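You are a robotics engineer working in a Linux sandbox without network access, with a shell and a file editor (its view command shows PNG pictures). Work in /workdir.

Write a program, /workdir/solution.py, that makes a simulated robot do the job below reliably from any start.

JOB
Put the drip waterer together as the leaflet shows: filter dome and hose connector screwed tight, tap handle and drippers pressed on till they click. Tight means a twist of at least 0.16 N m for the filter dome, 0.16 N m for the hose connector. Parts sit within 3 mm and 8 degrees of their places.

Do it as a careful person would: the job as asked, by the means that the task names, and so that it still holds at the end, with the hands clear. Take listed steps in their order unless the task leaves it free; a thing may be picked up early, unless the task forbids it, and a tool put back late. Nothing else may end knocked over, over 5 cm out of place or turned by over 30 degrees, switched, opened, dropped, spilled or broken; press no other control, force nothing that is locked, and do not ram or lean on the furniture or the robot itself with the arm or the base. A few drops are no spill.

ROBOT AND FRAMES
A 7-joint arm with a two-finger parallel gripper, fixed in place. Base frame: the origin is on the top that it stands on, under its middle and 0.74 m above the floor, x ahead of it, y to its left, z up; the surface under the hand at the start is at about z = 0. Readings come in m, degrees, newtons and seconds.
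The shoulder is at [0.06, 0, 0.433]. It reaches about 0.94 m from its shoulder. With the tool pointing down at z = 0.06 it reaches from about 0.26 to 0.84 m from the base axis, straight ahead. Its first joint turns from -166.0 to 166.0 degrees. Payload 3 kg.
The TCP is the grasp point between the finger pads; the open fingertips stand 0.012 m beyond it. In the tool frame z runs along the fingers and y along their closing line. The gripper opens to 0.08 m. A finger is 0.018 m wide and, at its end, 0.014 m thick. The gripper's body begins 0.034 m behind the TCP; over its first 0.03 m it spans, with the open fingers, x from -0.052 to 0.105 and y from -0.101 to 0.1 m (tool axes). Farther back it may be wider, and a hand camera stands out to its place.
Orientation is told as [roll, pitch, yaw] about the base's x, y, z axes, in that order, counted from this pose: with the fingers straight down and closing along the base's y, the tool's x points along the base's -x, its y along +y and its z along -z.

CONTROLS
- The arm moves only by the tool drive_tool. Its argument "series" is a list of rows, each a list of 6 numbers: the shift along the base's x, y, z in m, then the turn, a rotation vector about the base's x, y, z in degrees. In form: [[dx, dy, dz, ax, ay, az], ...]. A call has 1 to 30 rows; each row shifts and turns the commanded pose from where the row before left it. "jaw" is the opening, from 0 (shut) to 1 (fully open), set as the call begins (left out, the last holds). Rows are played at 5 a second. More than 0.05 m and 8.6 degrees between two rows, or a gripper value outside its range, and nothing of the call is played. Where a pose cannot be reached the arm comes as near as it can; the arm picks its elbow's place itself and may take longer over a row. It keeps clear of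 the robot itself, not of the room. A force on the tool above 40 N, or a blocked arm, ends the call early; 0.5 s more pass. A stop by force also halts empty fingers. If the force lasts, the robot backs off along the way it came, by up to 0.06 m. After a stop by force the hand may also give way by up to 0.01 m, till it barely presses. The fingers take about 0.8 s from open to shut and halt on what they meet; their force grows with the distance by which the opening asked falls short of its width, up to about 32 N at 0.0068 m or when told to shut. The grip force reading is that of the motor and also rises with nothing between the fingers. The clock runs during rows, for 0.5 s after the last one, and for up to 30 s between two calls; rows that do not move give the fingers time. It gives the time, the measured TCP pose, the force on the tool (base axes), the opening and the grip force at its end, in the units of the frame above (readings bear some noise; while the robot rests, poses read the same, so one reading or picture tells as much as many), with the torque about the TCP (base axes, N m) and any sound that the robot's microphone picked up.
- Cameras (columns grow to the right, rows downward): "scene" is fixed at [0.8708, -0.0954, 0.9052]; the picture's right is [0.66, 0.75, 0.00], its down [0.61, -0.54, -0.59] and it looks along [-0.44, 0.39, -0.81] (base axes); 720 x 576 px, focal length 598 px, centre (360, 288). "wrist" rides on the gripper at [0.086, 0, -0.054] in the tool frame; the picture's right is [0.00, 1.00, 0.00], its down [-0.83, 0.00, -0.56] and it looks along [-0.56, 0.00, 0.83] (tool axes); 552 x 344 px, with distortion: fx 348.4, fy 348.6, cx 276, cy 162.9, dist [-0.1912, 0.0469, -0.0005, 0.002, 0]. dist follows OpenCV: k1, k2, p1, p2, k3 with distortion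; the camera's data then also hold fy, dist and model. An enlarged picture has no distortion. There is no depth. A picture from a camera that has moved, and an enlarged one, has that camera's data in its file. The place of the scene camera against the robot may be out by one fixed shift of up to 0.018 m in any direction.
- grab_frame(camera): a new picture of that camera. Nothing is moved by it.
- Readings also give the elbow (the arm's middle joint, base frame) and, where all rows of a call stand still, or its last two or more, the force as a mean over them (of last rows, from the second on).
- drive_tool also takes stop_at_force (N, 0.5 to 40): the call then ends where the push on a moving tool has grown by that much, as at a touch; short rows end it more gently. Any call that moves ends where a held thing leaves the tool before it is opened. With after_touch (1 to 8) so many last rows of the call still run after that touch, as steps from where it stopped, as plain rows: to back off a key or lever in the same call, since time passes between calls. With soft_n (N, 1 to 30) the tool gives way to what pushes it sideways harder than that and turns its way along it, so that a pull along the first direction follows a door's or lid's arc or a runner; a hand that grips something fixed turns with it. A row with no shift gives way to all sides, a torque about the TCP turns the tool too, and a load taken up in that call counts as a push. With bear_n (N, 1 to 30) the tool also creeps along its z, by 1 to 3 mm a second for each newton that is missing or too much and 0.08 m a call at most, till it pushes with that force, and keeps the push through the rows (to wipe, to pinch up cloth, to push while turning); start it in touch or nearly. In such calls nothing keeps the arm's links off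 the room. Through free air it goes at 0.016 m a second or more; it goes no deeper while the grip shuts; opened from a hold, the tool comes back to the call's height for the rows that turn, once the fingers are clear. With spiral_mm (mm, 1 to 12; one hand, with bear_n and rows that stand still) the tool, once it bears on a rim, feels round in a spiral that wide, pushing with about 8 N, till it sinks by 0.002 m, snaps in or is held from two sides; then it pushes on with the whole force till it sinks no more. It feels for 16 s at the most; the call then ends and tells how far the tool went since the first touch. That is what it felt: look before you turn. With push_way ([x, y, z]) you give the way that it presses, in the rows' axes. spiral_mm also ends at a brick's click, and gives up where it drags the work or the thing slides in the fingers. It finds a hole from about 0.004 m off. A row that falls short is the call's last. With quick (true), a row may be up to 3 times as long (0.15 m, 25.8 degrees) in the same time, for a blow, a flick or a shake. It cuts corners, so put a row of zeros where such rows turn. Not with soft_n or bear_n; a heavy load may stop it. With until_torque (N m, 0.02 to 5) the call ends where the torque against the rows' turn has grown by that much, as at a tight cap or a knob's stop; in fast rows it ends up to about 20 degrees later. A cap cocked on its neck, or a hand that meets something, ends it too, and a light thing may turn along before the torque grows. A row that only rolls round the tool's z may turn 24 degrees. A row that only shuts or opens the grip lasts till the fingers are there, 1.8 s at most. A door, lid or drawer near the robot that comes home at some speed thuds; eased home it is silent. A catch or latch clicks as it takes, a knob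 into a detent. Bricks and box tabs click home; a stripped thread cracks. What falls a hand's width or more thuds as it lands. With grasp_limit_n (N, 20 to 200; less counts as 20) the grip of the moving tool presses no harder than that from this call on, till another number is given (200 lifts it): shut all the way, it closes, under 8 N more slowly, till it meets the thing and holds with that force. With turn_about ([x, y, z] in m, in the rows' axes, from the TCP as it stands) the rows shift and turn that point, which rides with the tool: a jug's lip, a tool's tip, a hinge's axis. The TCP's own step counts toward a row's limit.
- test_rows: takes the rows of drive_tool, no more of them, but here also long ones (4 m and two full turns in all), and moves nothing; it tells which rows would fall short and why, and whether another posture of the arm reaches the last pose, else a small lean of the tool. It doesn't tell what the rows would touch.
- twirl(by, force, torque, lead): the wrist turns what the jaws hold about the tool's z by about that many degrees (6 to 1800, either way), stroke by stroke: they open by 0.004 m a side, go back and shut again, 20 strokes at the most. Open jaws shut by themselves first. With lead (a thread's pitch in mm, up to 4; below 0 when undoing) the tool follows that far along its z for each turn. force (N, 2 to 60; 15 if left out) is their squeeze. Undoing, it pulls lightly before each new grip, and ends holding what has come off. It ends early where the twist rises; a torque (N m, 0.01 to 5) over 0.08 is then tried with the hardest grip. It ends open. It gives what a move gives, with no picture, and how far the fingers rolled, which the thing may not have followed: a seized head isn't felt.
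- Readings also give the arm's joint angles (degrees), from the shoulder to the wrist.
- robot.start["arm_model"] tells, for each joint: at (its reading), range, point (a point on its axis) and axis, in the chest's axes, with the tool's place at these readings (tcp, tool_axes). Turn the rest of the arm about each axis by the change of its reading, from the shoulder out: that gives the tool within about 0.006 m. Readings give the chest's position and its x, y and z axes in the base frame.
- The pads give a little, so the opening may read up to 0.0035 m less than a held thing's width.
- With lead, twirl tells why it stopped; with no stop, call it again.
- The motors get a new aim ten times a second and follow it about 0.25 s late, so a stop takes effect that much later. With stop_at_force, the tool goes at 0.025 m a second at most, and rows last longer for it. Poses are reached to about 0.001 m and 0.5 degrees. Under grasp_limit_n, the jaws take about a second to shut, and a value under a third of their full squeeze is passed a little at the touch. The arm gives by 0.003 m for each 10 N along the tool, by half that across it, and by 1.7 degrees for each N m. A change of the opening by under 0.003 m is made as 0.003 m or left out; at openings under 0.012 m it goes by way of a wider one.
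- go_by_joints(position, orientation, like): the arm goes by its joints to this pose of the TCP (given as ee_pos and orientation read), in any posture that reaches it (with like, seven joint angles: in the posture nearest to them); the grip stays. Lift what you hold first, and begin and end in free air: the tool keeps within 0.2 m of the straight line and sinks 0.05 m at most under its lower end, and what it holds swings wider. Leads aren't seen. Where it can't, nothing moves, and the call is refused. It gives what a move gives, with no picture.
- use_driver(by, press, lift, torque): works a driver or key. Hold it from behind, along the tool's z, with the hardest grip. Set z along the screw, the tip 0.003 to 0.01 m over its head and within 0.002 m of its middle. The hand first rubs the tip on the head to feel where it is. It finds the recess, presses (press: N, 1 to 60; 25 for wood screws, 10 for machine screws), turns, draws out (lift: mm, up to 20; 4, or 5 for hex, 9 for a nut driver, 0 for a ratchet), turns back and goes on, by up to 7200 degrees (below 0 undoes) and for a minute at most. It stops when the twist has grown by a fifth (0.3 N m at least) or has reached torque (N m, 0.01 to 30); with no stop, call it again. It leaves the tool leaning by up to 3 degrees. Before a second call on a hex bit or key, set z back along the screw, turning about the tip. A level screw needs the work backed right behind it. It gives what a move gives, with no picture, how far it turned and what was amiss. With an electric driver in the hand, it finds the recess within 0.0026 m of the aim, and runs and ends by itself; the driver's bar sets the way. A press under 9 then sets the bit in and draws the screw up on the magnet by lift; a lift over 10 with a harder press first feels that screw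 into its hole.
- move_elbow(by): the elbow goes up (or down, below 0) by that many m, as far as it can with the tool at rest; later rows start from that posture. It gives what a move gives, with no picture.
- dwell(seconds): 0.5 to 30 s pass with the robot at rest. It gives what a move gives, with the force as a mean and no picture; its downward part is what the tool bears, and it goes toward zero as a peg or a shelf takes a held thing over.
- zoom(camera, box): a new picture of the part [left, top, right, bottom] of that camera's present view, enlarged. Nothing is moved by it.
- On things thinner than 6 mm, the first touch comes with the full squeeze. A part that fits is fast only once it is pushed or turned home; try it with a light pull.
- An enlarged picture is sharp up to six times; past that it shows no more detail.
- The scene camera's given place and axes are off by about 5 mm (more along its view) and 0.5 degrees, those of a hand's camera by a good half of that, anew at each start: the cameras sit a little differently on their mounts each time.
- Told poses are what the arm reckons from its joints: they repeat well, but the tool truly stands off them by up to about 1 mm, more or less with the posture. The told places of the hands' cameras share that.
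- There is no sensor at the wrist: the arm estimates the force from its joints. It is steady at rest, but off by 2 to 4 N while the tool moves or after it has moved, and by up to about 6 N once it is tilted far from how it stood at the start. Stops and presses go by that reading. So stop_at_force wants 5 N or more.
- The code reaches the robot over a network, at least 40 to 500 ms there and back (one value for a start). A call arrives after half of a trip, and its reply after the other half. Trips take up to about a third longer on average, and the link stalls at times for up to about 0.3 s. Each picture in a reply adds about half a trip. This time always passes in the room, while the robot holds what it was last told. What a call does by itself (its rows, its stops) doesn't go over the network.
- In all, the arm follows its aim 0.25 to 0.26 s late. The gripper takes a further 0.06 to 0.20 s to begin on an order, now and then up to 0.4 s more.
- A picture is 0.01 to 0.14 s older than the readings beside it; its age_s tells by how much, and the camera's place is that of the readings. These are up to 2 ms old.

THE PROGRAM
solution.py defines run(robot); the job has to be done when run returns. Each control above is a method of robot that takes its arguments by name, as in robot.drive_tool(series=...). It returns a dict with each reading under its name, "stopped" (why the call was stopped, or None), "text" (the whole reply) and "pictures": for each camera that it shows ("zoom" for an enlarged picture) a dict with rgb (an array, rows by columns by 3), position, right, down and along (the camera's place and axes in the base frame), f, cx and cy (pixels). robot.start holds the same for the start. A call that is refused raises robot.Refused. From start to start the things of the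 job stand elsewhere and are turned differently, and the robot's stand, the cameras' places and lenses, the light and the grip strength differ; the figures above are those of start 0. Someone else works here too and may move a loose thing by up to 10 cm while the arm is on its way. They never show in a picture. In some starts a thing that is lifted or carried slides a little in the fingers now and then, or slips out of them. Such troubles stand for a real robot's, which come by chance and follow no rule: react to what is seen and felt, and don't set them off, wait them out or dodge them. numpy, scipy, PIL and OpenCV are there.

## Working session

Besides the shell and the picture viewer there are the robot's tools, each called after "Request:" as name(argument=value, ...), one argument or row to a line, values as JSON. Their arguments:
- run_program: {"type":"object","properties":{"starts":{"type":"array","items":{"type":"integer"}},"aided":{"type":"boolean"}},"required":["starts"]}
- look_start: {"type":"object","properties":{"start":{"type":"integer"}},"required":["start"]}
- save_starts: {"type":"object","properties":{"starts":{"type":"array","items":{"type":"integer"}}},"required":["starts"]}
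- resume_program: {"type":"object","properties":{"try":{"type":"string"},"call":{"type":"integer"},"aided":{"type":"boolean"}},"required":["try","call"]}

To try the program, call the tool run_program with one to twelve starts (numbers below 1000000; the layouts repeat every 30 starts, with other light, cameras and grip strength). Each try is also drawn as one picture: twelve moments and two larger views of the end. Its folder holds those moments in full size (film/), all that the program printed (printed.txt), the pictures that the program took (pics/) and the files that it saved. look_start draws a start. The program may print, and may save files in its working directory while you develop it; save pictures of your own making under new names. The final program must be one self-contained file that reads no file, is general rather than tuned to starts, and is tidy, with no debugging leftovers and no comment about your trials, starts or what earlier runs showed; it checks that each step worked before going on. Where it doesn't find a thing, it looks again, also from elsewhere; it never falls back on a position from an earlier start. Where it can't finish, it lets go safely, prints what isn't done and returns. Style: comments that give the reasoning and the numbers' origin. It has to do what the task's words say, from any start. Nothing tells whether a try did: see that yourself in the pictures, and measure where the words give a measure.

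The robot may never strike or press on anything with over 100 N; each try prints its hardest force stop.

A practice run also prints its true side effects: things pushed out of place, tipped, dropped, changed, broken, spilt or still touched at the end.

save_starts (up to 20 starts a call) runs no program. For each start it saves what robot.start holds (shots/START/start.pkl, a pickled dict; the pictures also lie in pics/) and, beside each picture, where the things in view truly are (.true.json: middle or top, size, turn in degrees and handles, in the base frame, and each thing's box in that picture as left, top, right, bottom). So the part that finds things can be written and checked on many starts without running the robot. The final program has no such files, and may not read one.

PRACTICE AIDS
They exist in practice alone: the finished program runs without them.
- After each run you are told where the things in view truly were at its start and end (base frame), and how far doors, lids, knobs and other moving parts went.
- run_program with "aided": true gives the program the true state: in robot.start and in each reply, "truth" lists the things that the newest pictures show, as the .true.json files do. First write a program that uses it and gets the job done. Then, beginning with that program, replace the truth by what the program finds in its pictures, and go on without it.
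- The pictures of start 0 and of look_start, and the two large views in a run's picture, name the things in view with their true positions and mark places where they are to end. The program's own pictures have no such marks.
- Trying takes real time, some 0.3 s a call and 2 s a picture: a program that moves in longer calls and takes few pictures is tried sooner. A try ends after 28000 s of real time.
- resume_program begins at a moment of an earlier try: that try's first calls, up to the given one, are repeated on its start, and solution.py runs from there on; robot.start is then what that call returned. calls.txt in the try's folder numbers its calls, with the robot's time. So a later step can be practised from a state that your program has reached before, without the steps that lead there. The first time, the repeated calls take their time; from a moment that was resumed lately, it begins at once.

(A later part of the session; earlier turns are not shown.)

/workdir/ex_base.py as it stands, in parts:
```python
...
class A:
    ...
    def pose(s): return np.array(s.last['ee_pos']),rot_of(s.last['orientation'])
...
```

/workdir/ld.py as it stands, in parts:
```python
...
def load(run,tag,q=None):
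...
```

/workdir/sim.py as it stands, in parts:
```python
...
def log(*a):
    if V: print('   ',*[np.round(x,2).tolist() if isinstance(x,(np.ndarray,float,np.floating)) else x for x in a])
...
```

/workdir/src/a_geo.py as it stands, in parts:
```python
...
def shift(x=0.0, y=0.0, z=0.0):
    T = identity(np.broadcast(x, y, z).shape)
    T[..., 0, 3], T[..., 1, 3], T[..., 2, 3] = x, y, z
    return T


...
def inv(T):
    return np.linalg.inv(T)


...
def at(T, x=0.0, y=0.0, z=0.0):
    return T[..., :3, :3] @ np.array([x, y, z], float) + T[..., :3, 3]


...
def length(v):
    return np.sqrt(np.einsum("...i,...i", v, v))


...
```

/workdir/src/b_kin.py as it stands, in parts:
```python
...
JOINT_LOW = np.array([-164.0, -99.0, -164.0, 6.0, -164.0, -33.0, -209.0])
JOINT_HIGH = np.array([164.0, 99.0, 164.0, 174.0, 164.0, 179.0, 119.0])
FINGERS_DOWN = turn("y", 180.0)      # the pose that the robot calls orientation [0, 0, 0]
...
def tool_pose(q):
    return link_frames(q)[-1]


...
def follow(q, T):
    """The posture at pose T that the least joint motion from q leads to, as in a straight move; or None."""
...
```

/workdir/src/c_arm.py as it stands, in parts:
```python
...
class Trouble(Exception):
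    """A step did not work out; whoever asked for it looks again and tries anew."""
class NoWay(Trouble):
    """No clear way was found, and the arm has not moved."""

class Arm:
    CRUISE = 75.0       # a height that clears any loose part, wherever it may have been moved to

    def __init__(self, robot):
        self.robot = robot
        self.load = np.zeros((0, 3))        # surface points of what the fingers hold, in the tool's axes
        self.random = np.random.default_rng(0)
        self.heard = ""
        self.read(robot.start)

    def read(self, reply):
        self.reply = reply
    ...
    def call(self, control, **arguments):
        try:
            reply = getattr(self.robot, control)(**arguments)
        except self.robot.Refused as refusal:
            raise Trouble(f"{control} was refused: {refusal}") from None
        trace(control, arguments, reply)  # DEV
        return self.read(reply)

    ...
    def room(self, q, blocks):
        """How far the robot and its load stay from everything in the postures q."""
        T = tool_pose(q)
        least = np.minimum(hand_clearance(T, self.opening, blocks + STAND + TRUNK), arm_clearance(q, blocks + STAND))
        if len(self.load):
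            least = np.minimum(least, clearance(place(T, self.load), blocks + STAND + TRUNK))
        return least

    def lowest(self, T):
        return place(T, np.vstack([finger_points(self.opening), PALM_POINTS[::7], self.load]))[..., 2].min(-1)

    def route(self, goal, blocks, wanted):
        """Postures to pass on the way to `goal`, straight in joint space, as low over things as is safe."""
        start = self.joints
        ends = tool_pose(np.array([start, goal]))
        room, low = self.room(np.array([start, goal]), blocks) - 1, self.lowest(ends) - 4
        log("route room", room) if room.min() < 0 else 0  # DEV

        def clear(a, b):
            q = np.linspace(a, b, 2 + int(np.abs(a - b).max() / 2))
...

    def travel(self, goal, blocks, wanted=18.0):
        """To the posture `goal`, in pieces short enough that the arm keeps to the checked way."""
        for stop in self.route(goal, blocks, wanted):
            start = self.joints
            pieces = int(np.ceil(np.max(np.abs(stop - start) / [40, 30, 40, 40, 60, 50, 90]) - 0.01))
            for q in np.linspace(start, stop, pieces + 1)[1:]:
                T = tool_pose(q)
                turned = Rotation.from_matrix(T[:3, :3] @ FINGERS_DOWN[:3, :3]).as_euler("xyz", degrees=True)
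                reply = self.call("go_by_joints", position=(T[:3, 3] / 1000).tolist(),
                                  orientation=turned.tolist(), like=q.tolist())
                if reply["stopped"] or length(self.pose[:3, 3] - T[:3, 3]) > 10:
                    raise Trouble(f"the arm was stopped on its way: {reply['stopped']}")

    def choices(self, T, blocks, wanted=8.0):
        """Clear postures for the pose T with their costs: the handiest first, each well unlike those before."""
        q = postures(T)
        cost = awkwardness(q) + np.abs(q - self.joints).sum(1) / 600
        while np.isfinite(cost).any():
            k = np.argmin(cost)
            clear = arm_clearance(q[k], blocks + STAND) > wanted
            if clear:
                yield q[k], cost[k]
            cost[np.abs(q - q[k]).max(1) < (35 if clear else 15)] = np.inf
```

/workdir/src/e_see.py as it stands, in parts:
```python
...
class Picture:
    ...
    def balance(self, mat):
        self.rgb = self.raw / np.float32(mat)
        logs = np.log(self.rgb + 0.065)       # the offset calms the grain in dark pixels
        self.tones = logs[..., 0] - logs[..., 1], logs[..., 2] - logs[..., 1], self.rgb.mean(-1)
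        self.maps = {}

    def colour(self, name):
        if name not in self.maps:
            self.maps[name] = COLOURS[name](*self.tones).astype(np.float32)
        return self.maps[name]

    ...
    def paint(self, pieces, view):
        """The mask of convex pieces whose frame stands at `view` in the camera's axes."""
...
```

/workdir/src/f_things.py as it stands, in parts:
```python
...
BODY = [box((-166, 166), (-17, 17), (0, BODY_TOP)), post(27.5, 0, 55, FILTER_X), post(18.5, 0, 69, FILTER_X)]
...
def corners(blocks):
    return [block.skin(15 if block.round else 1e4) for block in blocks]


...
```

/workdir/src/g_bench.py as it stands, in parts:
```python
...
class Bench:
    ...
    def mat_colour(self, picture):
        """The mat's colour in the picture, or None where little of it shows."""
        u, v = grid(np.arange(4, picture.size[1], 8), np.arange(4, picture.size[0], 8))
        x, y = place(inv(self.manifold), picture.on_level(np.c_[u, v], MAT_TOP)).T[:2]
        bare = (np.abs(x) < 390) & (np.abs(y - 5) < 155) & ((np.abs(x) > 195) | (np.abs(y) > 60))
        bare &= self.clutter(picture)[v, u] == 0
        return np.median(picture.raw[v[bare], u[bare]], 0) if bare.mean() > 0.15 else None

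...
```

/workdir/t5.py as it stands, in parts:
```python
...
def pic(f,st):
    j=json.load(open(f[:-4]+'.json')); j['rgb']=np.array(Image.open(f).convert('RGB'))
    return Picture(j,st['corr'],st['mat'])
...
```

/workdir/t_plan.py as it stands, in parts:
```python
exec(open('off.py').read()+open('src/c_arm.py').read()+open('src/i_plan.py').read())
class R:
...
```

```bash
cd /workdir && cat src/j_job.py; cat m4.py
```

```text
# ---------------------------------------------------------------------------
# The job.
# ---------------------------------------------------------------------------

# The job asks for 0.16 N m. The twist is read as a difference, which scatters by 0.08 N m,
# so it has to pass this in two strokes that the thread has also stopped.
TIGHT = 0.22


class Job:
    def __init__(self, robot):
        self.arm = Arm(robot)
        self.eyes = Eyes(self.arm)
        self.bench = self.planner = None
        self.hold = None        # how the part in the hand is held
        self.home = None        # the tool's pose at which that part is home

    def prepare(self):
        self.eyes.survey()
        self.bench = self.eyes.bench
        self.planner = Planner(self.arm, self.bench)

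    # Taking, holding and setting down

    def carry(self, grip):
        bench = self.bench
        bench.grip, bench.held.pose = grip, self.arm.pose @ inv(grip)
        self.arm.load = place(inv(grip), bench.held.skin)

    def holding(self):
        """The pads give, so the opening may read up to 3.5 mm under the part's width."""
        return -4.5 < self.arm.opening - self.hold.width < 2.5

    def let_go(self, opening):
        if self.bench.held:
            self.carry(self.bench.grip)
        self.bench.held, self.arm.load = None, np.zeros((0, 3))
        self.arm.grip(opening)

    def check_hold(self, over_seat=False):
        """Measures how the part sits in the fingers by now. False if it is there but can't be made out."""
        grip = self.eyes.in_hand(over_seat)
        if not self.holding():
            raise Trouble(f"the {self.bench.held.name} has slipped out")
        if grip is not None:
            self.carry(grip)
        return grip is not None

    def pick(self, part, move, pictures):
        arm, bench = self.arm, self.bench
        grip = inv(part.skewed(part.pose, move.skew)) @ move.tool
        arm.grip(move.opening)
        arm.travel(move.start, bench.obstacles())
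        # Round parts roll a little, and someone may have moved things while the arm was on its way.
        arm.wait()
        expected = part.pose
        self.eyes.glance()
        picture = self.eyes.snap(part.middle(expected), 70 + part.radius)
        T, supports = bench.refine(pictures + [picture], part, expected)
        log("recheck", np.array(supports), difference(expected, T))  # DEV
        tool = part.skewed(T, move.skew) @ grip
        if supports[-1] < max(0.2, 0.4 - 0.15 * self.planner.whim) or hand_clearance(tool, move.opening, bench.loose(but=part)) < 0:
            raise Trouble(f"things have moved round the {part.name}")
        part.pose = T
        arm.slide(tool @ shift(z=-8))
        arm.feel(tool, 7)
        miss = difference(np.eye(4), inv(tool) @ arm.pose)
        log("pick error", miss)  # DEV
        if length(miss[:3]) > 4:
            raise Trouble(f"the fingers met something before the {part.name}")
        self.hold = move.hold
        arm.grip(0, grasp_limit_n=20 if move.hold.out else 200)       # the ring is soft
        if not self.holding():
            arm.grip(move.opening)
            raise Trouble(f"the {part.name} was missed")
        bench.held = part
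        self.carry(grip @ step(miss * [1, 0, 1, 0, 1, 0]))            # the pads have lined it up the other ways
        arm.slide(shift(z=20) @ arm.pose)
        self.check_hold()

    def put(self, *rests):
        """Sets the held part down on a free spot of the mat, in the first of the rests that its grip allows."""
        arm, bench, part = self.arm, self.bench, self.bench.held
        for rest in rests:
            move = self.planner.put(part, bench.grip, self.hold, rest)
            if move is not None:
                break
        else:
            raise NoWay(f"there is no way to set the {part.name} down")
        arm.travel(move.start, bench.obstacles())
        known = self.check_hold()
        self.eyes.glance()
        tool = shift(z=MAT_TOP - place(part.pose, part.points)[:, 2].min()) @ arm.pose
        if min(hand_clearance(tool, self.hold.opening, bench.loose()), clearance(place(tool, arm.load), bench.loose())) < 2:
            log([(p.name, p.middle().round(), p.tilt().round(), round(p.sure, 2), hand_clearance(tool, self.hold.opening, [b.moved(p.pose) for b in p.blocks]).round()) for p in bench.parts if not p.mounted and p is not part and length(p.middle() - at(tool)) < 200])  # DEV
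            raise Trouble(f"the spot for the {part.name} is no longer free")
        arm.slide(shift(z=6 if known else 22) @ tool)
        arm.feel(shift(z=-1.5) @ tool)
        log("put", place(arm.pose @ inv(bench.grip), part.points)[:, 2].min(), part.tilt(arm.pose @ inv(bench.grip)))  # DEV
        self.let_go(self.hold.opening)
        part.pose = self.planner.settled(part, part.pose, rest)
        arm.wait()
        arm.slide(arm.pose @ shift(z=-STANDOFF))

    def fetch(self, part):
        """Gets the part into the hand, upright. A lying part is first stood up and then taken anew from above."""
        for _ in range(6):
            pictures = self.eyes.locate(part)
            move = self.planner.take(part, part.pose)
            if move is None:
                raise NoWay(f"the {part.name} can't be reached")
            log("take", part.name, move.hold.axis, move.rest, angle(move.tool[:3, 2], -UP), move.cost, move.skew)  # DEV
            self.pick(part, move, pictures)
            if move.rest is None:
                return
            self.put(move.rest, *part.rests)
        raise Trouble(f"the {part.name} does not stay standing")

    # Mounting

    def height(self):
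        """How far the hand is over its place for the part that is home."""
        return self.arm.pose[2, 3] - self.home[2, 3]

    def hover(self, part):
        """Brings the held part over its seat, and measures both in one picture."""
        arm, bench = self.arm, self.bench
        for _ in range(3):
            planned = bench.grip
            move = self.planner.mount(part, planned, self.hold)
            if move is None:
                raise NoWay(f"there is no way to the seat of the {part.name}")
            arm.travel(move.start, bench.obstacles())
            self.check_hold(over_seat=True)
            slip = difference(planned, bench.grip)
            if length(slip[:3]) < 2 and length(slip[3:]) < 4:
                seat = bench.seat(part)
                spin = heading((inv(seat) @ part.pose)[:2, 0])
                self.home = seat @ turn("z", spin if part.round else 180 * round(spin / 180)) @ bench.grip
                return
        raise Trouble(f"the {part.name} has shifted in the fingers")

    def set_on(self, part):
        """Lowers the held part onto its fitting."""
        arm = self.arm
        self.hover(part)
        save_state(self, "hover%d" % self.bench.parts.index(part))  # DEV
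        arm.heard = ""
        arm.slide(shift(z=max(part.rise, part.drop) + 6) @ self.home, stride=3, stop_at_force=10)
        if part.over:
            arm.slide(shift(z=part.rim + 4) @ self.home, stride=2, stop_at_force=8)
        arm.feel(shift(z=part.drop) @ self.home)
        log("touch", self.height())  # DEV
        if part.joint != "laid":
            arm.bear(6)
            log("bear", self.height())  # DEV
            if self.height() > part.rim - 2.5:       # it may be standing on the rim
                outcome = arm.bear(10, spiral_mm=4)["stopped"] or ""
                log("spiral", self.height(), outcome)  # DEV
                self.home[:2, 3] = arm.pose[:2, 3]
                # The dome's thread begins right at the rim, so there only the sideways feel can tell.
                caught = part.pitch and "it sank" in outcome and self.height() < part.rim + 6
                if self.height() > part.rim - 2.5 and not caught and self.lift_off(part):
                    raise Trouble(f"the {part.name} does not go on")
        if not self.holding():
            raise Trouble(f"the {part.name} has slipped out")
        part.mounted = True

    def lift_off(self, part):
        """Draws the held part straight up from its seat. False if the fitting holds on to it."""
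        # Ceasing to push already changes the force by up to 10 N; the rest is a light pull.
        for _ in range(2):
            self.arm.slide(shift(z=part.rise + HOVER) @ self.home, stride=2, stop_at_force=16)
            log("lift off", self.height())  # DEV
            if self.height() > part.rise + HOVER / 2:
                return True
        return False

    def release(self, part):
        self.let_go(self.hold.width + 7)
        part.pose = self.bench.seat(part)

    def come_back(self, part):
        """Brings the empty hand to where it let the part go."""
        arm, above = self.arm, shift(z=STANDOFF) @ self.home
        if length(arm.pose[:2, 3] - above[:2, 3]) > 5 or angle(arm.pose[:3, 0], above[:3, 0]) > 5:
            move = self.planner.reach(self.home, above, self.bench.obstacles(but=part), stroke=STROKE * (part.joint == "screwed"))
            if move is None:
                raise NoWay(f"there is no way back to the {part.name}")
            arm.grip(self.hold.width + 7)
            arm.travel(move.start, self.bench.obstacles())

    def press(self, part):
        """Pushes the part home: in the fingers as far as they hold it, then with the fingertips from above."""
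        arm = self.arm
        if self.bench.held:
            for force in (11, 16):          # from about 18 N on it would slide in the fingers
                if "snap" not in arm.heard:
                    arm.bear(force)
                    log("push", force, self.height(), arm.heard)  # DEV
            self.release(part)
            if "snap" in arm.heard:
                return
        else:
            self.come_back(part)
        on_top = self.planner.push(part, self.home)
        arm.slide(shift(z=on_top[2, 3] + part.rim + 5 - arm.pose[2, 3]) @ arm.pose)
        arm.slide(shift(z=part.rim + 3) @ on_top)
        arm.grip(part.push[1])
        arm.feel(on_top)
        calm = arm.force[:2]
        # Push fits take up to about 25 N. The arm gives sideways under the load, by 0.15 mm for each
        # newton; it is moved by as much, so that the push stays straight.
        for force in (15, 22, 22, 30, 30):
            arm.bear(force, aside=np.clip(0.15 * (arm.force[:2] - calm), -1, 1))
            left = arm.pose[2, 3] - on_top[2, 3]
            log("press", force, left, arm.force, arm.heard)  # DEV
            home = "snap" in arm.heard if part.joint == "clicked" else left < 1
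            if home:
                break
        arm.bear(2)         # a plain move would begin by adding the push once more
        if not home:        # the force may read 6 N more than it is
            arm.feel(shift(z=-14) @ arm.pose, 32)
            log("last push", arm.pose[2, 3] - on_top[2, 3], arm.force, arm.heard)  # DEV

    def screw(self, part):
        """Screws the part on, stroke by stroke, until it resists with more than the twist asked for."""
        arm, seat = self.arm, self.bench.seat(part)
        axis, turned, proofs = seat[:3, 3], 0.0, 0
        if self.bench.held:
            height = self.height()
        else:
            self.come_back(part)
            height = 0.0
        # After the first stroke the hand takes the part square and on its axis.
        square = seat @ turn("z", heading((inv(seat) @ self.home)[:2, 0]) - 180) @ shift(z=self.home[2, 3] - axis[2]) @ FINGERS_DOWN
        while turned < 6 * 360:
            if not self.bench.held:
                arm.slide(shift(z=max(0.0, height - part.pitch * turned / 360)) @ square, stride=6)
                # The fingers slip on the part at about 0.6 N m with these grips, which spares the thread.
                arm.grip(0, grasp_limit_n=20 if self.hold.width > 40 else 200)
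                if not self.holding():
                    raise Trouble(f"the {part.name} is not on its thread")
            idle = arm.twist
            went = arm.swing(axis, -STROKE, 5, bear_n=5, push_way=[0, 0, -1], until_torque=0.25)
            resisted = bool(arm.reply["stopped"])
            # Such a stop lets the twist go, so it is built up anew, over one flat of the part at most.
            for _ in range(8 * resisted):
                if went < STROKE - 3 and arm.twist - idle < 0.35:
                    went += arm.swing(axis, -3, 3)
            # The reading's zero drifts; what goes away as the fingers open was real.
            twist = arm.twist
            self.release(part)
            turned, proofs = turned + went, proofs + (resisted and twist - arm.twist > TIGHT)
            log("stroke", turned, resisted, twist - arm.twist) if resisted else 0  # DEV
            if proofs == 2:
                return
            arm.drive([[0, 0, 0.4, 0, 0, went / 5]] * 5)       # back, and up by what the push had added
        raise Trouble(f"the {part.name} does not get tight")

    def confirm(self, part):
        """Lifts the hand off and looks whether the part sits as the job asks, within 3 mm and 8 degrees."""
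        self.arm.slide(shift(z=STANDOFF + part.drop) @ frame(self.arm.pose[:3, :3], self.home[:3, 3]))
        off = self.look_at_seat(part)
        if off is None or length(off[:3]) > 3 or length(off[3:5 if part.round else 6]) > 8:
            raise Trouble(f"the {part.name} does not sit right")
        if part.joint == "clicked" and "snap" not in self.arm.heard and off[2] > 0.5:
            raise Trouble(f"the {part.name} has not clicked")

    def look_at_seat(self, part):
        off = self.eyes.inspect(part)
        if off is None:
            part.mounted, part.sure = False, 0.0
        return off

    def back_off(self):
        """Leaves whatever the hand is at, and sets down what it still holds."""
        arm, part = self.arm, self.bench.held
        if part and self.holding() and not part.mounted and self.at_seat(part):
            part.mounted = not self.lift_off(part)
        if part and (part.mounted or not self.holding()):
            self.let_go(self.hold.width + 7)
            part.pose, part.sure = (self.bench.seat(part), 1.0) if part.mounted else (part.pose, 0.0)
        ways = [arm.pose, arm.pose @ shift(z=-30), shift(z=30) @ arm.pose]
        rooms = [-np.inf if q is None else min(12.0, arm.room(q, self.bench.obstacles())) for q in (follow(arm.joints, T) for T in ways)]
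        arm.slide(ways[np.argmax(rooms)], stride=3, stop_at_force=25)
        if self.bench.held:
            self.put(*part.rests)

    def at_seat(self, part):
        off = at(inv(self.bench.seat(part)) @ self.arm.pose @ inv(self.bench.grip))
        return length(off[:2]) < 10 and off[2] < part.rise + HOVER / 2

    def fit(self, part):
        """One step of the leaflet, tried anew where something goes wrong."""
        for attempt in range(12):
            self.planner.whim = 0.4 * attempt
            try:
                if attempt:
                    self.back_off()
                    if part.mounted:
                        self.look_at_seat(part)
                if not part.mounted:
                    self.fetch(part)
                    self.set_on(part)
                {"laid": self.release, "screwed": self.screw}.get(part.joint, self.press)(part)
                self.confirm(part)
                return
            except Trouble as trouble:
                print(f"{trouble}; trying again") if not QUIET else 0  # DEV
                print(f"{trouble}; trying again")  # FINAL
                log("TROUBLE", trouble)  # DEV
        raise Trouble(f"the {part.name} could not be fitted")

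    def leave(self):
        """Ends with an empty hand, well above the work."""
        arm = self.arm
        try:
            if self.bench and self.bench.held:
                self.back_off()
        except Trouble:
            if self.bench.held:         # there is no planned way down, so it goes straight down until it touches
                arm.slide(shift(z=-arm.lowest(arm.pose)) @ arm.pose, stride=3, stop_at_force=6)
                self.let_go(self.hold.opening)
        arm.slide(shift(z=max(0.0, 180 - arm.lowest(arm.pose))) @ arm.pose, stride=5, stop_at_force=20)
        arm.grip(80)


def run(robot):
    job, done = Job(robot), 0
    try:
        job.prepare()
        for part in job.bench.parts:
            job.fit(part)
            done += 1
            save_state(job, "done%d" % done)  # DEV
        print("The drip waterer is put together.")
    except Trouble as trouble:
        print(f"Stopped: {trouble}. Not fitted:", ", ".join(part.name for part in make_parts()[done:]))
    job.leave()
QUIET = True
def run(robot):
    # practice harness: lets parts fall on purpose to exercise the recovery
    job = Job(robot); arm = job.arm
    rng = np.random.default_rng(int(np.asarray(robot.start['pictures']['scene']['rgb']).sum()))
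    plan = {p.name: int(rng.integers(0, 3 if k < 3 else 6)) for k, p in enumerate(make_parts())}
    call = arm.call
    def chaos(control, **a):
        r = call(control, **a)
        part = job.bench.held if job.bench else None
        if control == 'go_by_joints' and part:
            plan[part.name] -= 1
            if plan[part.name] == -1:
                log('CHAOS', part.name, at(inv(job.bench.manifold), *at(arm.pose)), angle(arm.pose[:3, 2], -UP))
                call('drive_tool', series=[[0] * 6], jaw=min(1, (arm.opening + 12) / 80)); call('drive_tool', series=[[0] * 6] * 3, jaw=0)
                raise Trouble('drop')
        return r
    arm.call = chaos
    job.prepare()
    for k, part in enumerate(job.bench.parts):
        try:
            job.fit(part)
        except Trouble as t:
            print('FAILED', t); log('FAILED', t); save_state(job, 'failed%d' % k); job.leave()
        save_state(job, 'done%d' % (k + 1))
    job.leave()
```

```bash
cd /workdir && cp -r src src_0500 && cat ed.py && python - <<'E'
from ed import *
f='src/c_arm.py'
s=open(f).read()
a=s.index('    def route(self, goal'); b=s.index('    def choices(self')
s=s[:a]+'''    def travel(self, goal, blocks, wanted=18.0):
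        """To the posture `goal`, keeping `wanted` mm from the blocks."""
        for q in Route(self, goal, blocks, wanted).stops():
            T = tool_pose(q)
            turned = Rotation.from_matrix(T[:3, :3] @ FINGERS_DOWN[:3, :3]).as_euler("xyz", degrees=True)
            reply = self.call("go_by_joints", position=(T[:3, 3] / 1000).tolist(),
                              orientation=turned.tolist(), like=q.tolist())
            if reply["stopped"] or length(self.pose[:3, 3] - T[:3, 3]) > 10:
                raise Trouble(f"the arm was stopped on its way: {reply['stopped']}")

'''+s[b:].rstrip()+'''


class Route:
    """A clear way from the arm's posture to another: a list of postures, joined straight in joint space."""

    def __init__(self, arm, goal, blocks, wanted):
        self.arm, self.blocks, self.wanted = arm, blocks, wanted
        self.ends = np.array([arm.joints, goal])
        poses = tool_pose(self.ends)
        self.places, self.room, self.low = at(poses), arm.room(self.ends, blocks) - 1, arm.lowest(poses) - 4
        # The empty hand stays over the tallest loose part (68 mm), wherever that may have been moved to.
        # A part is carried low and slowly, so that it doesn't bounce or roll far if it should fall.
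        self.loaded = len(arm.load) > 0
        self.cruise, self.stride = (45.0, 45.0) if self.loaded else (75.0, np.inf)
        log("route room", self.room) if self.room.min() < 0 else 0  # DEV

    def stops(self):
        way = self.divided(self.shortened(self.find()))
        return (self.divided(self.lowered(way)) if self.loaded else way)[1:]

    def clear(self, a, b):
        q = np.linspace(a, b, 2 + int(np.abs(a - b).max() / 2))
        # Near its two ends a way can't have more room than the ends have themselves.
        T = tool_pose(q)
        gone = at(T)[:, None] - self.places
        away = np.maximum(length(gone) - 60, length(gone[..., :2]) * (self.room < 8))
        need = np.minimum(self.wanted, (self.room + 0.2 * away).min(1))
        height = np.minimum(self.cruise, (self.low + 0.4 * length(gone[..., :2])).min(1))
        return (self.arm.lowest(T) >= height).all() and all(
            (self.arm.room(q[k::4], self.blocks) >= need[k::4]).all() for k in range(min(4, len(q))))

    def raised(self, q):
        """Ways from q straight up, each longer than the one before."""
        ways, T = [[q]], tool_pose(q)
        for rise in (30, 60, 100, 150, 220):
            q = follow(q, shift(z=rise) @ T)
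            if q is None or not self.clear(ways[-1][-1], q):
                break
            ways.append(ways[-1] + [q])
        return ways

    def find(self):
        (start, goal), random = self.ends, self.arm.random
        if self.clear(start, goal):
            return [start, goal]
        trees = self.raised(start), self.raised(goal)
        for out, back in sorted(itertools.product(*trees), key=lambda pair: len(pair[0]) ** 3 + len(pair[1]) ** 3)[1:]:
            if self.clear(out[-1], back[-1]):
                return out + back[::-1]
        # Otherwise ways grow from both ends towards chance postures with the hand high, until two of them meet.
        for tries in range(500):
            aim = start + random.uniform() * (goal - start)
            aim[[1, 3]] += random.uniform() * (np.array([0, 110]) - aim[[1, 3]])
            aim = np.clip(aim + random.normal(0, 8 + tries / 15, 7), JOINT_LOW + 6, JOINT_HIGH - 6)
            tree = trees[tries % 2]
            way = min(tree, key=lambda way: length(way[-1] - aim))
            q = way[-1] + (aim - way[-1]) * random.choice([0.1, 0.3, 1.0])
            if self.clear(way[-1], q):
                tree.append(way + [q])
                out, back = (min(tree, key=lambda way: length(way[-1] - q)) for tree in trees)
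                if self.clear(out[-1], back[-1]):
                    return out + back[::-1]
        raise NoWay("there is no clear way to the next pose")

    def shortened(self, way):
        if len(way) < 3:
            return way
        k = next(k for k in range(len(way) - 1, 0, -1) if k == 1 or self.clear(way[0], way[k]))
        return way[:1] + self.shortened(way[k:])

    def divided(self, way):
        """In pieces short enough that the arm keeps to the checked way, and gathers no speed with a part."""
        stops = way[:1]
        for q in way[1:]:
            path = length(np.diff(at(tool_pose(np.linspace(stops[-1], q, 9))), axis=0)).sum()
            pieces = max(path / self.stride, np.max(np.abs(q - stops[-1]) / [40, 30, 40, 40, 60, 50, 90]))
            stops += list(np.linspace(stops[-1], q, int(np.ceil(pieces - 0.01)) + 1)[1:])
        return stops

    def lowered(self, way):
        """With every stop let down as far as the way stays clear."""
        for drop in (60, 60, 30, 30, 15, 15, 8):
            for k in range(1, len(way) - 1):
                T = shift(z=-drop) @ tool_pose(way[k])
                q = follow(way[k], T) if self.arm.lowest(T) > self.low.min() else None
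                if q is not None and self.clear(way[k - 1], q) and self.clear(q, way[k + 1]):
                    way[k] = q
        return way
'''
s=s.replace('''class Arm:
    CRUISE = 75.0       # a height that clears any loose part, wherever it may have been moved to

''','''class Lost(Trouble):
    """A search of the whole bench has not found the part."""


class Arm:
''')
open(f,'w').write(s)
E
cat sim.py; grep -n "go_by" runs/022_start4/log.txt | sed -n 100,112p | cut -c1-120
```

```text
def sub(f,a,b,n=1):
    s=open(f).read(); assert s.count(a)>=1,(f,a); open(f,'w').write(s.replace(a,b) if n==0 else s.replace(a,b,n))
def between(f,a,b,new):
    s=open(f).read(); i=s.index(a); j=s.index(b,i) if b else len(s); open(f,'w').write(s[:i]+new+s[j:])
# offline planning test: python sim.py seed_from seed_to [-v] ; fake robot + fake eyes
import sys,glob,pickle,time,json
src=''.join(open(f).read() for f in sorted(glob.glob('src/?_*.py')))
exec(src)
V='-v' in sys.argv
def log(*a):
    if V: print('   ',*[np.round(x,2).tolist() if isinstance(x,(np.ndarray,float,np.floating)) else x for x in a])
save_state=trace=show=keep=lambda *a,**k:None
class Fake:
    class Refused(Exception): pass
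    def __init__(s,st): s.start=st; s.q=np.array(st['joint angles']); s.w=.08; s.n=0; s.width=0
    def reply(s,stopped=None):
        T=tool_pose(s.q); s.n+=1
        return {'ee_pos':(T[:3,3]/1000).tolist(),'orientation':Rotation.from_matrix(T[:3,:3]@FINGERS_DOWN[:3,:3]).as_euler('xyz',degrees=True).tolist(),'joint angles':s.q.tolist(),'grip_width':s.w,'force':[0,0,0],'stopped':stopped,'text':'','clock':0,'wrist_torque':[0,0,0]}
    def dwell(s,seconds): return s.reply()
    def go_by_joints(s,position,orientation,like): s.q=np.array(like); return s.reply()
    def drive_tool(s,series,jaw=None,**k):
        if jaw is not None: s.w=max(jaw*.08,s.width/1000 if jaw==0 else 0)
        T=tool_pose(s.q)
        for r in series:
            T=frame(Rotation.from_rotvec(r[3:],degrees=True).as_matrix()@T[:3,:3],T[:3,3]+1000*np.array(r[:3]))
            q=follow(s.q,T)
            if q is None: print('   row falls short'); return s.reply('short')
            s.q=q
        return s.reply()
try: L=pickle.load(open('lay.pkl','rb'))
except OSError:
    L=[]
    for k in range(11):
        d=pickle.load(open(f'runs/007_start{k}/data.pkl','rb')); L.append((d['truth'],d['M']))
    pickle.dump(L,open('lay.pkl','wb'))
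def scene(seed):
    rng=np.random.default_rng(seed); s=seed%11; th,M=L[s]
    B=Bench(M)
    for p in B.parts:
        t=th.get(p.name)
        for tries in range(200):
            c=1000*np.array(t['centre']) if t else at(M,rng.uniform(230,380),rng.uniform(-120,120),20)
            if tries or rng.random()<0.15*(seed>=11): c=c+np.r_[unit(rng.normal(size=2))*rng.uniform(20,100),0]
            tilt=t['tilt'] if t else 90
            rest=min(p.rests,key=lambda r:abs(r[0]+r[1]-tilt))
            p.pose=p.resting(rest,rng.uniform(0,360),c[0],c[1],B.ground(c))
            if p is B.parts[0] and not tries and clearance(place(p.pose,p.skin),B.obstacles(but=p)+STAND)>-1: break
            if clearance(place(p.pose,p.skin),[k for k in B.obstacles(but=p) if at(k.pose,z=k.half[2])[2]>9]+STAND)>12 and length(c-SHOULDER)<985 and abs(at(inv(M),*c)[1])<150 and abs(at(inv(M),*c)[0])<390: break
        p.sure=1
    if '-o' in sys.argv:
        for p in B.parts[3:]:
            old=p.pose
            for tries in range(100):
                if rng.random()<.5: x,y=rng.uniform(-400,400),-160+rng.uniform(-14,6)
                else: x,y=rng.choice([-1,1])*(400+rng.uniform(-6,14)),rng.uniform(-160,150)
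                c=at(M,x,y,20); T=p.resting(p.rests[1],rng.uniform(0,360),c[0],c[1],8.)
                out=M[:3,:3]@([0,-1,0] if y<-153 and abs(x)<390 else [np.sign(x),0,0])
                def drop(T):
                    P=place(T,p.skin); L=place(inv(M),P); g=np.where((np.abs(L[:,0])<400)&(L[:,1]>-160),8.,0); return shift(z=(g-P[:,2]).max())@T
                T=min((drop(p.nudged(T,np.r_[0,0,0,np.cross(UP,out)*a])) for a in range(0,30,2)),key=lambda T:p.middle(T)[2])
                if clearance(place(T,p.skin),[k for k in B.obstacles(but=p) if at(k.pose,z=k.half[2])[2]>9]+STAND)>25 and length(c-SHOULDER)<930: p.pose=T; break
    return B,pickle.load(open(f'shots/{s}/start.pkl','rb'))
def one(seed):
    B,st=scene(seed); R=Fake(st); job=Job(R); job.arm.read(R.reply()); job.bench=job.eyes.bench=B; job.planner=Planner(job.arm,B); e=job.eyes
    e.snap=lambda *a:type('P',(),{'pose':job.arm.pose@e.mount})(); e.glance=lambda:None
    B.measure=lambda pics,part:part.pose; B.refine=lambda pics,part,T:(T,[1]*3); e.in_hand=lambda o:B.grip
    o=[]; pick=job.pick
    def pk(part,move,pics): o[-1]+={None:'M',UPRIGHT:'s'}.get(move.rest,'r')+'%d'%angle(move.tool[:3,2],-UP)+('k%d'%move.skew if move.skew else ''); R.width=move.hold.width; pick(part,move,pics)
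    job.pick=pk
    e.overlook(0,-60); t0=time.time()
    for part in B.parts:
        o.append(part.name.split()[-1][:4]+':' if 'drip' not in part.name else part.name[:3]+':')
        try:
            job.fetch(part); job.hover(part); job.arm.slide(shift(z=part.drop)@job.home); job.let_go(job.hold.width+7); job.arm.slide(shift(z=45)@job.arm.pose)
        except Trouble as x:
            o[-1]+=f' **{x} @{at(inv(B.manifold),*part.middle())[:2].round()} r{length(part.middle()[:2]-SHOULDER[:2]):.0f} t{part.tilt():.0f}**'
            if '-x' in sys.argv: raise
            B.held=None; job.arm.load=np.zeros((0,3)); R.q=np.array(st['joint angles']); job.arm.read(R.reply())
        part.pose=B.seat(part); part.mounted=True
    return f'{seed} '+' '.join(o)+f' {time.time()-t0:.0f}s'
if __name__=='__main__':
    from multiprocessing import Pool
    seeds=range(int(sys.argv[1]),int(sys.argv[2]))
    for l in (map(one,seeds) if len(seeds)==1 else Pool().imap(one,seeds)):
        if '**' in l or '-f' not in sys.argv: print(l,flush=True)
564:   . 908.0 go_by dq 1.1  [529.5, 189.3, 150.8] [1.1, -0.2, -99.8] F [1.4, -0.6, 0.9] T [0.13, 0.01, 0.02] w 32.4 38.
565:   . 909.5 go_by dq 1.4  [529.8, 189.6, 50.4] [1.0, 0.0, -99.8] F [-0.8, -2.8, 1.5] T [0.29, -0.29, -0.02] w 32.0 36
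574:   . 922.3 go_by dq 0.4  [519.6, 199.8, 120.2] [-0.3, 0.2, -59.8] F [0.0, -0.6, 0.4] T [0.04, -0.18, -0.1] w 47.2 0.
576:   . 927.4 go_by dq 1.4  [509.2, 183.3, 120.3] [-0.1, 0.1, 0.3] F [-0.5, 0.9, 1.1] T [-0.05, -0.13, -0.06] w 79.9 0.
586:   . 933.2 go_by dq 0.4  [540.4, 184.8, 69.0] [-2.3, 23.2, -6.3] F [-1.4, -2.2, 3.1] T [0.26, -0.46, -0.01] w 32.4 0
587:   . 935.0 go_by dq 0.2  [553.3, 178.6, 53.3] [-0.1, 46.8, -9.9] F [-0.7, -1.5, 1.6] T [0.06, -0.24, -0.2] w 32.4 0.
597:   . 948.0 go_by dq 0.1  [523.8, 185.9, 76.4] [-2.6, 46.2, -12.0] F [-0.9, -1.4, -0.2] T [0.15, -0.15, -0.26] w 17.6
598:   . 951.1 go_by dq 0.5  [517.2, 185.7, 74.8] [37.2, 1.4, 74.6] F [1.2, -2.3, 1.5] T [0.14, -0.08, -0.18] w 17.6 38.
599:   . 954.2 go_by dq 0.2  [506.7, 181.1, 79.2] [0.2, -28.7, 159.7] F [0.1, -1.4, -0.2] T [0.16, -0.22, -0.11] w 17.6 
600:   . 955.4 go_by dq 0.9  [507.2, 181.1, 48.8] [0.0, -28.7, 160.0] F [-1.8, -0.9, 1.8] T [0.01, -0.27, -0.05] w 17.6 
609:   . 968.1 go_by dq 2.1  [519.1, 182.7, 127.0] [-0.3, 0.2, -179.9] F [0.5, -2.7, -0.1] T [0.28, -0.11, -0.13] w 32.8
611:   . 973.6 go_by dq 0.6  [507.9, 165.5, 126.9] [0.1, 0.2, 120.1] F [-0.4, 0.5, -0.8] T [-0.01, -0.33, 0.05] w 79.9 0
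621:   . 979.7 go_by dq 1.5  [507.2, 177.4, 66.1] [-0.2, -9.1, 135.4] F [-0.6, -1.6, 1.2] T [0.15, -0.26, -0.01] w 32.8 
```

```bash
cd /workdir && cat t5.py | head -30; cat ld.py; ls runs | tail -30; ls runs/025_start39 | head -50 | tr '\n' ' '
```

```text
import glob,pickle,json,sys
exec(''.join(open(f).read() for f in sorted(glob.glob('src/?_*.py'))))
from PIL import Image
log=lambda *a:None
np.set_printoptions(suppress=True,precision=2,linewidth=200)
def pic(f,st):
    j=json.load(open(f[:-4]+'.json')); j['rgb']=np.array(Image.open(f).convert('RGB'))
    return Picture(j,st['corr'],st['mat'])
if __name__=='__main__':
    st=pickle.load(open('runs/020_start0/state_done2.pkl','rb'))
    F=sorted(glob.glob('runs/020_start0/pics/*zoom.png')); P=[]
    c=np.array([471,136,29.])
    for f in F[-90:]:
        p=pic(f,st)
        if p.f>380 and p.inside(p.pixels(c),110) and all(angle(p.pose[:3,2],q.pose[:3,2])>15 for q in P): P.append(p); print(f,p.f,p.pose[:3,2])
    T0=shift(*c)@turn('z',-120.9+90)@turn('x',104)@shift(z=-29.5)
    def mk(s): return [lathe((s[0],0),(s[0],s[1])),lathe((s[2],s[1]),(s[3],s[4]-s[6]),(s[3]-s[5],s[4]),(10,s[4]+s[7]))]
    s=np.array([25.2,17.6,22.3,22.3,56.2,1.4,2.2,0]); x=np.zeros(6+3*len(P))
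    def run(s,x,reach):
        S=[Sight(p,mk(s),'blue',lambda x,k=k,p=p:inv(p.pose)@shift(*x[6+3*k:9+3*k])@T0@shift(z=29.5)@step(x[:6])@shift(z=-29.5)) for k,p in enumerate(P)]
        x,_=fit(S,[5,5,5,10,10,1]+[.3]*(3*len(P)),reach,x); return S,x
    S,x=run(s,x,8); print(x[:6],[round(q.support,2) for q in S])
    for it in range(0):
        found=[q.edges(x,1.5 if it<2 else .8) for q in S]
        def res(v):
            out=[]
            for q,(pts,nr,e,w,mm) in zip(S,found):
                px=np.vstack([q.picture.lens(place(q.view(v[8:]),pc)) for pc in mk(v[:8])]); n=len(mk(s)[0])
                own=(pts[:,2]<s[1]+.01)&(length(pts[:,:2])>s[0]-1)
                sup=np.where(own,(px[:n]@nr.T).max(0),(px[n:]@nr.T).max(0))
# offline: exec(open('ld.py').read()); job=load('025_start10','failed4')
import sys; _a=sys.argv; sys.argv=['x']
exec(open('sim.py').read().split("if __name__")[0]); sys.argv=_a
np.set_printoptions(suppress=True,precision=1,linewidth=200)
def load(run,tag,q=None):
    st=pickle.load(open(f'runs/{run}/state_{tag}.pkl','rb'))
    R=Fake(pickle.load(open('shots/0/start.pkl','rb')))
    if q is not None: R.q=np.array(q,float)
    job=Job(R); job.arm.read(R.reply()); b=job.bench=job.eyes.bench=Bench(st['M']); job.planner=Planner(job.arm,b)
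    job.eyes.correction,job.eyes.mat=st['corr'],st['mat']
    for p,v in zip(b.parts,st['parts']): p.pose,p.sure,p.mounted=v
    if st['held'] is not None: b.held=b.parts[st['held']]; job.hold=b.held.holds[st['hold']]; b.grip=st['grip']
    return job
def who(T,opening,blocks):
    r=[(round(float(hand_clearance(T,opening,[b])),1),at(b.pose).round().tolist(),b.half.tolist()) for b in blocks]; return sorted(r)[:2]
012_start0
013_start0
014_start0
015_start0
016_start0
017_start0
018_start0
019_start0
020_start0
020_start1
021_start0
021_start2
021_start3
021_start4
021_start5
021_start6
022_start4
022_start5
022_start6
022_start7
022_start8
022_start9
023_start7
024_start7
025_start10
025_start11
025_start30
025_start31
025_start32
025_start39
calls.txt dbg_001_refine_sealing_ring.jpg dbg_002_refine_sealing_ring.jpg dbg_003_held_sealing_ring.jpg dbg_004_refine_sealing_ring.jpg dbg_005_refine_sealing_ring.jpg dbg_006_refine_sealing_ring.jpg dbg_007_held_sealing_ring.jpg dbg_008_held_sealing_ring.jpg dbg_009_refine_filter_cartridge.jpg dbg_010_refine_filter_cartridge.jpg dbg_011_refine_filter_cartridge.jpg dbg_012_refine_filter_cartridge.jpg dbg_013_refine_filter_cartridge.jpg dbg_014_refine_filter_cartridge.jpg dbg_015_held_filter_cartridge.jpg dbg_016_refine_filter_cartridge.jpg dbg_017_refine_filter_cartridge.jpg dbg_018_refine_filter_cartridge.jpg dbg_019_refine_filter_cartridge.jpg dbg_020_refine_filter_cartridge.jpg dbg_021_refine_filter_cartridge.jpg dbg_022_refine_filter_cartridge.jpg dbg_023_refine_filter_cartridge.jpg dbg_024_refine_filter_cartridge.jpg dbg_025_refine_filter_cartridge.jpg dbg_026_refine_filter_cartridge.jpg dbg_027_refine_filter_cartridge.jpg dbg_028_refine_filter_cartridge.jpg dbg_029_refine_filter_cartridge.jpg dbg_030_refine_filter_cartridge.jpg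 dbg_031_refine_filter_cartridge.jpg dbg_032_refine_filter_cartridge.jpg dbg_033_refine_filter_cartridge.jpg dbg_034_refine_filter_cartridge.jpg dbg_035_refine_filter_cartridge.jpg dbg_036_refine_filter_cartridge.jpg dbg_037_refine_filter_cartridge.jpg dbg_038_refine_filter_cartridge.jpg dbg_039_refine_filter_cartridge.jpg dbg_040_refine_filter_cartridge.jpg dbg_041_refine_filter_cartridge.jpg dbg_042_refine_filter_cartridge.jpg dbg_043_refine_filter_cartridge.jpg dbg_044_refine_filter_cartridge.jpg dbg_045_refine_filter_cartridge.jpg dbg_046_refine_filter_cartridge.jpg dbg_047_refine_filter_cartridge.jpg dbg_048_refine_filter_cartridge.jpg dbg_049_refine_filter_cartridge.jpg 
```

```bash
cd /workdir && cat > t7.py <<'E'
from t5 import *
import os
# false colour on the manifold: views where the manifold fills much of the picture
tiles=[]
for run in ['022_start4','022_start5','022_start7','025_start10','025_start11','025_start39']:
    st=pickle.load(open(f'runs/{run}/state_done1.pkl','rb')); B=Bench(st['M'])
    F=sorted(glob.glob(f'runs/{run}/pics/*zoom.png'))[:40]
    best=[]
    for f in F:
        p=pic(f,st); m=p.paint(corners(BODY),inv(p.pose)@B.manifold)
        if p.f<400: best.append((m.mean(),f))
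    p=pic(sorted(best)[-2][1],st); p.opening=80; p.tool=p.told@inv(st['mount'])
    mat=B.mat_colour(p)
    if mat is not None: p.balance(mat)
    im=np.uint8(np.clip(p.raw,0,255)).copy(); im2=im.copy()
    for c,col in dict(red=(255,0,0),orange=(255,128,0),yellow=(255,255,0),green=(0,255,0),blue=(0,0,255),black=(255,0,255),white=(0,255,255)).items():
        im2[p.colour(c)>.5]=col
    tiles.append(np.hstack([im,im2]))
im=np.vstack([np.hstack(tiles[k:k+2]) for k in (0,2,4)])
Image.fromarray(im).resize((im.shape[1]*2//3,im.shape[0]*2//3)).save('v/a.png')
E
python t7.py
```

```text
(no output)
```

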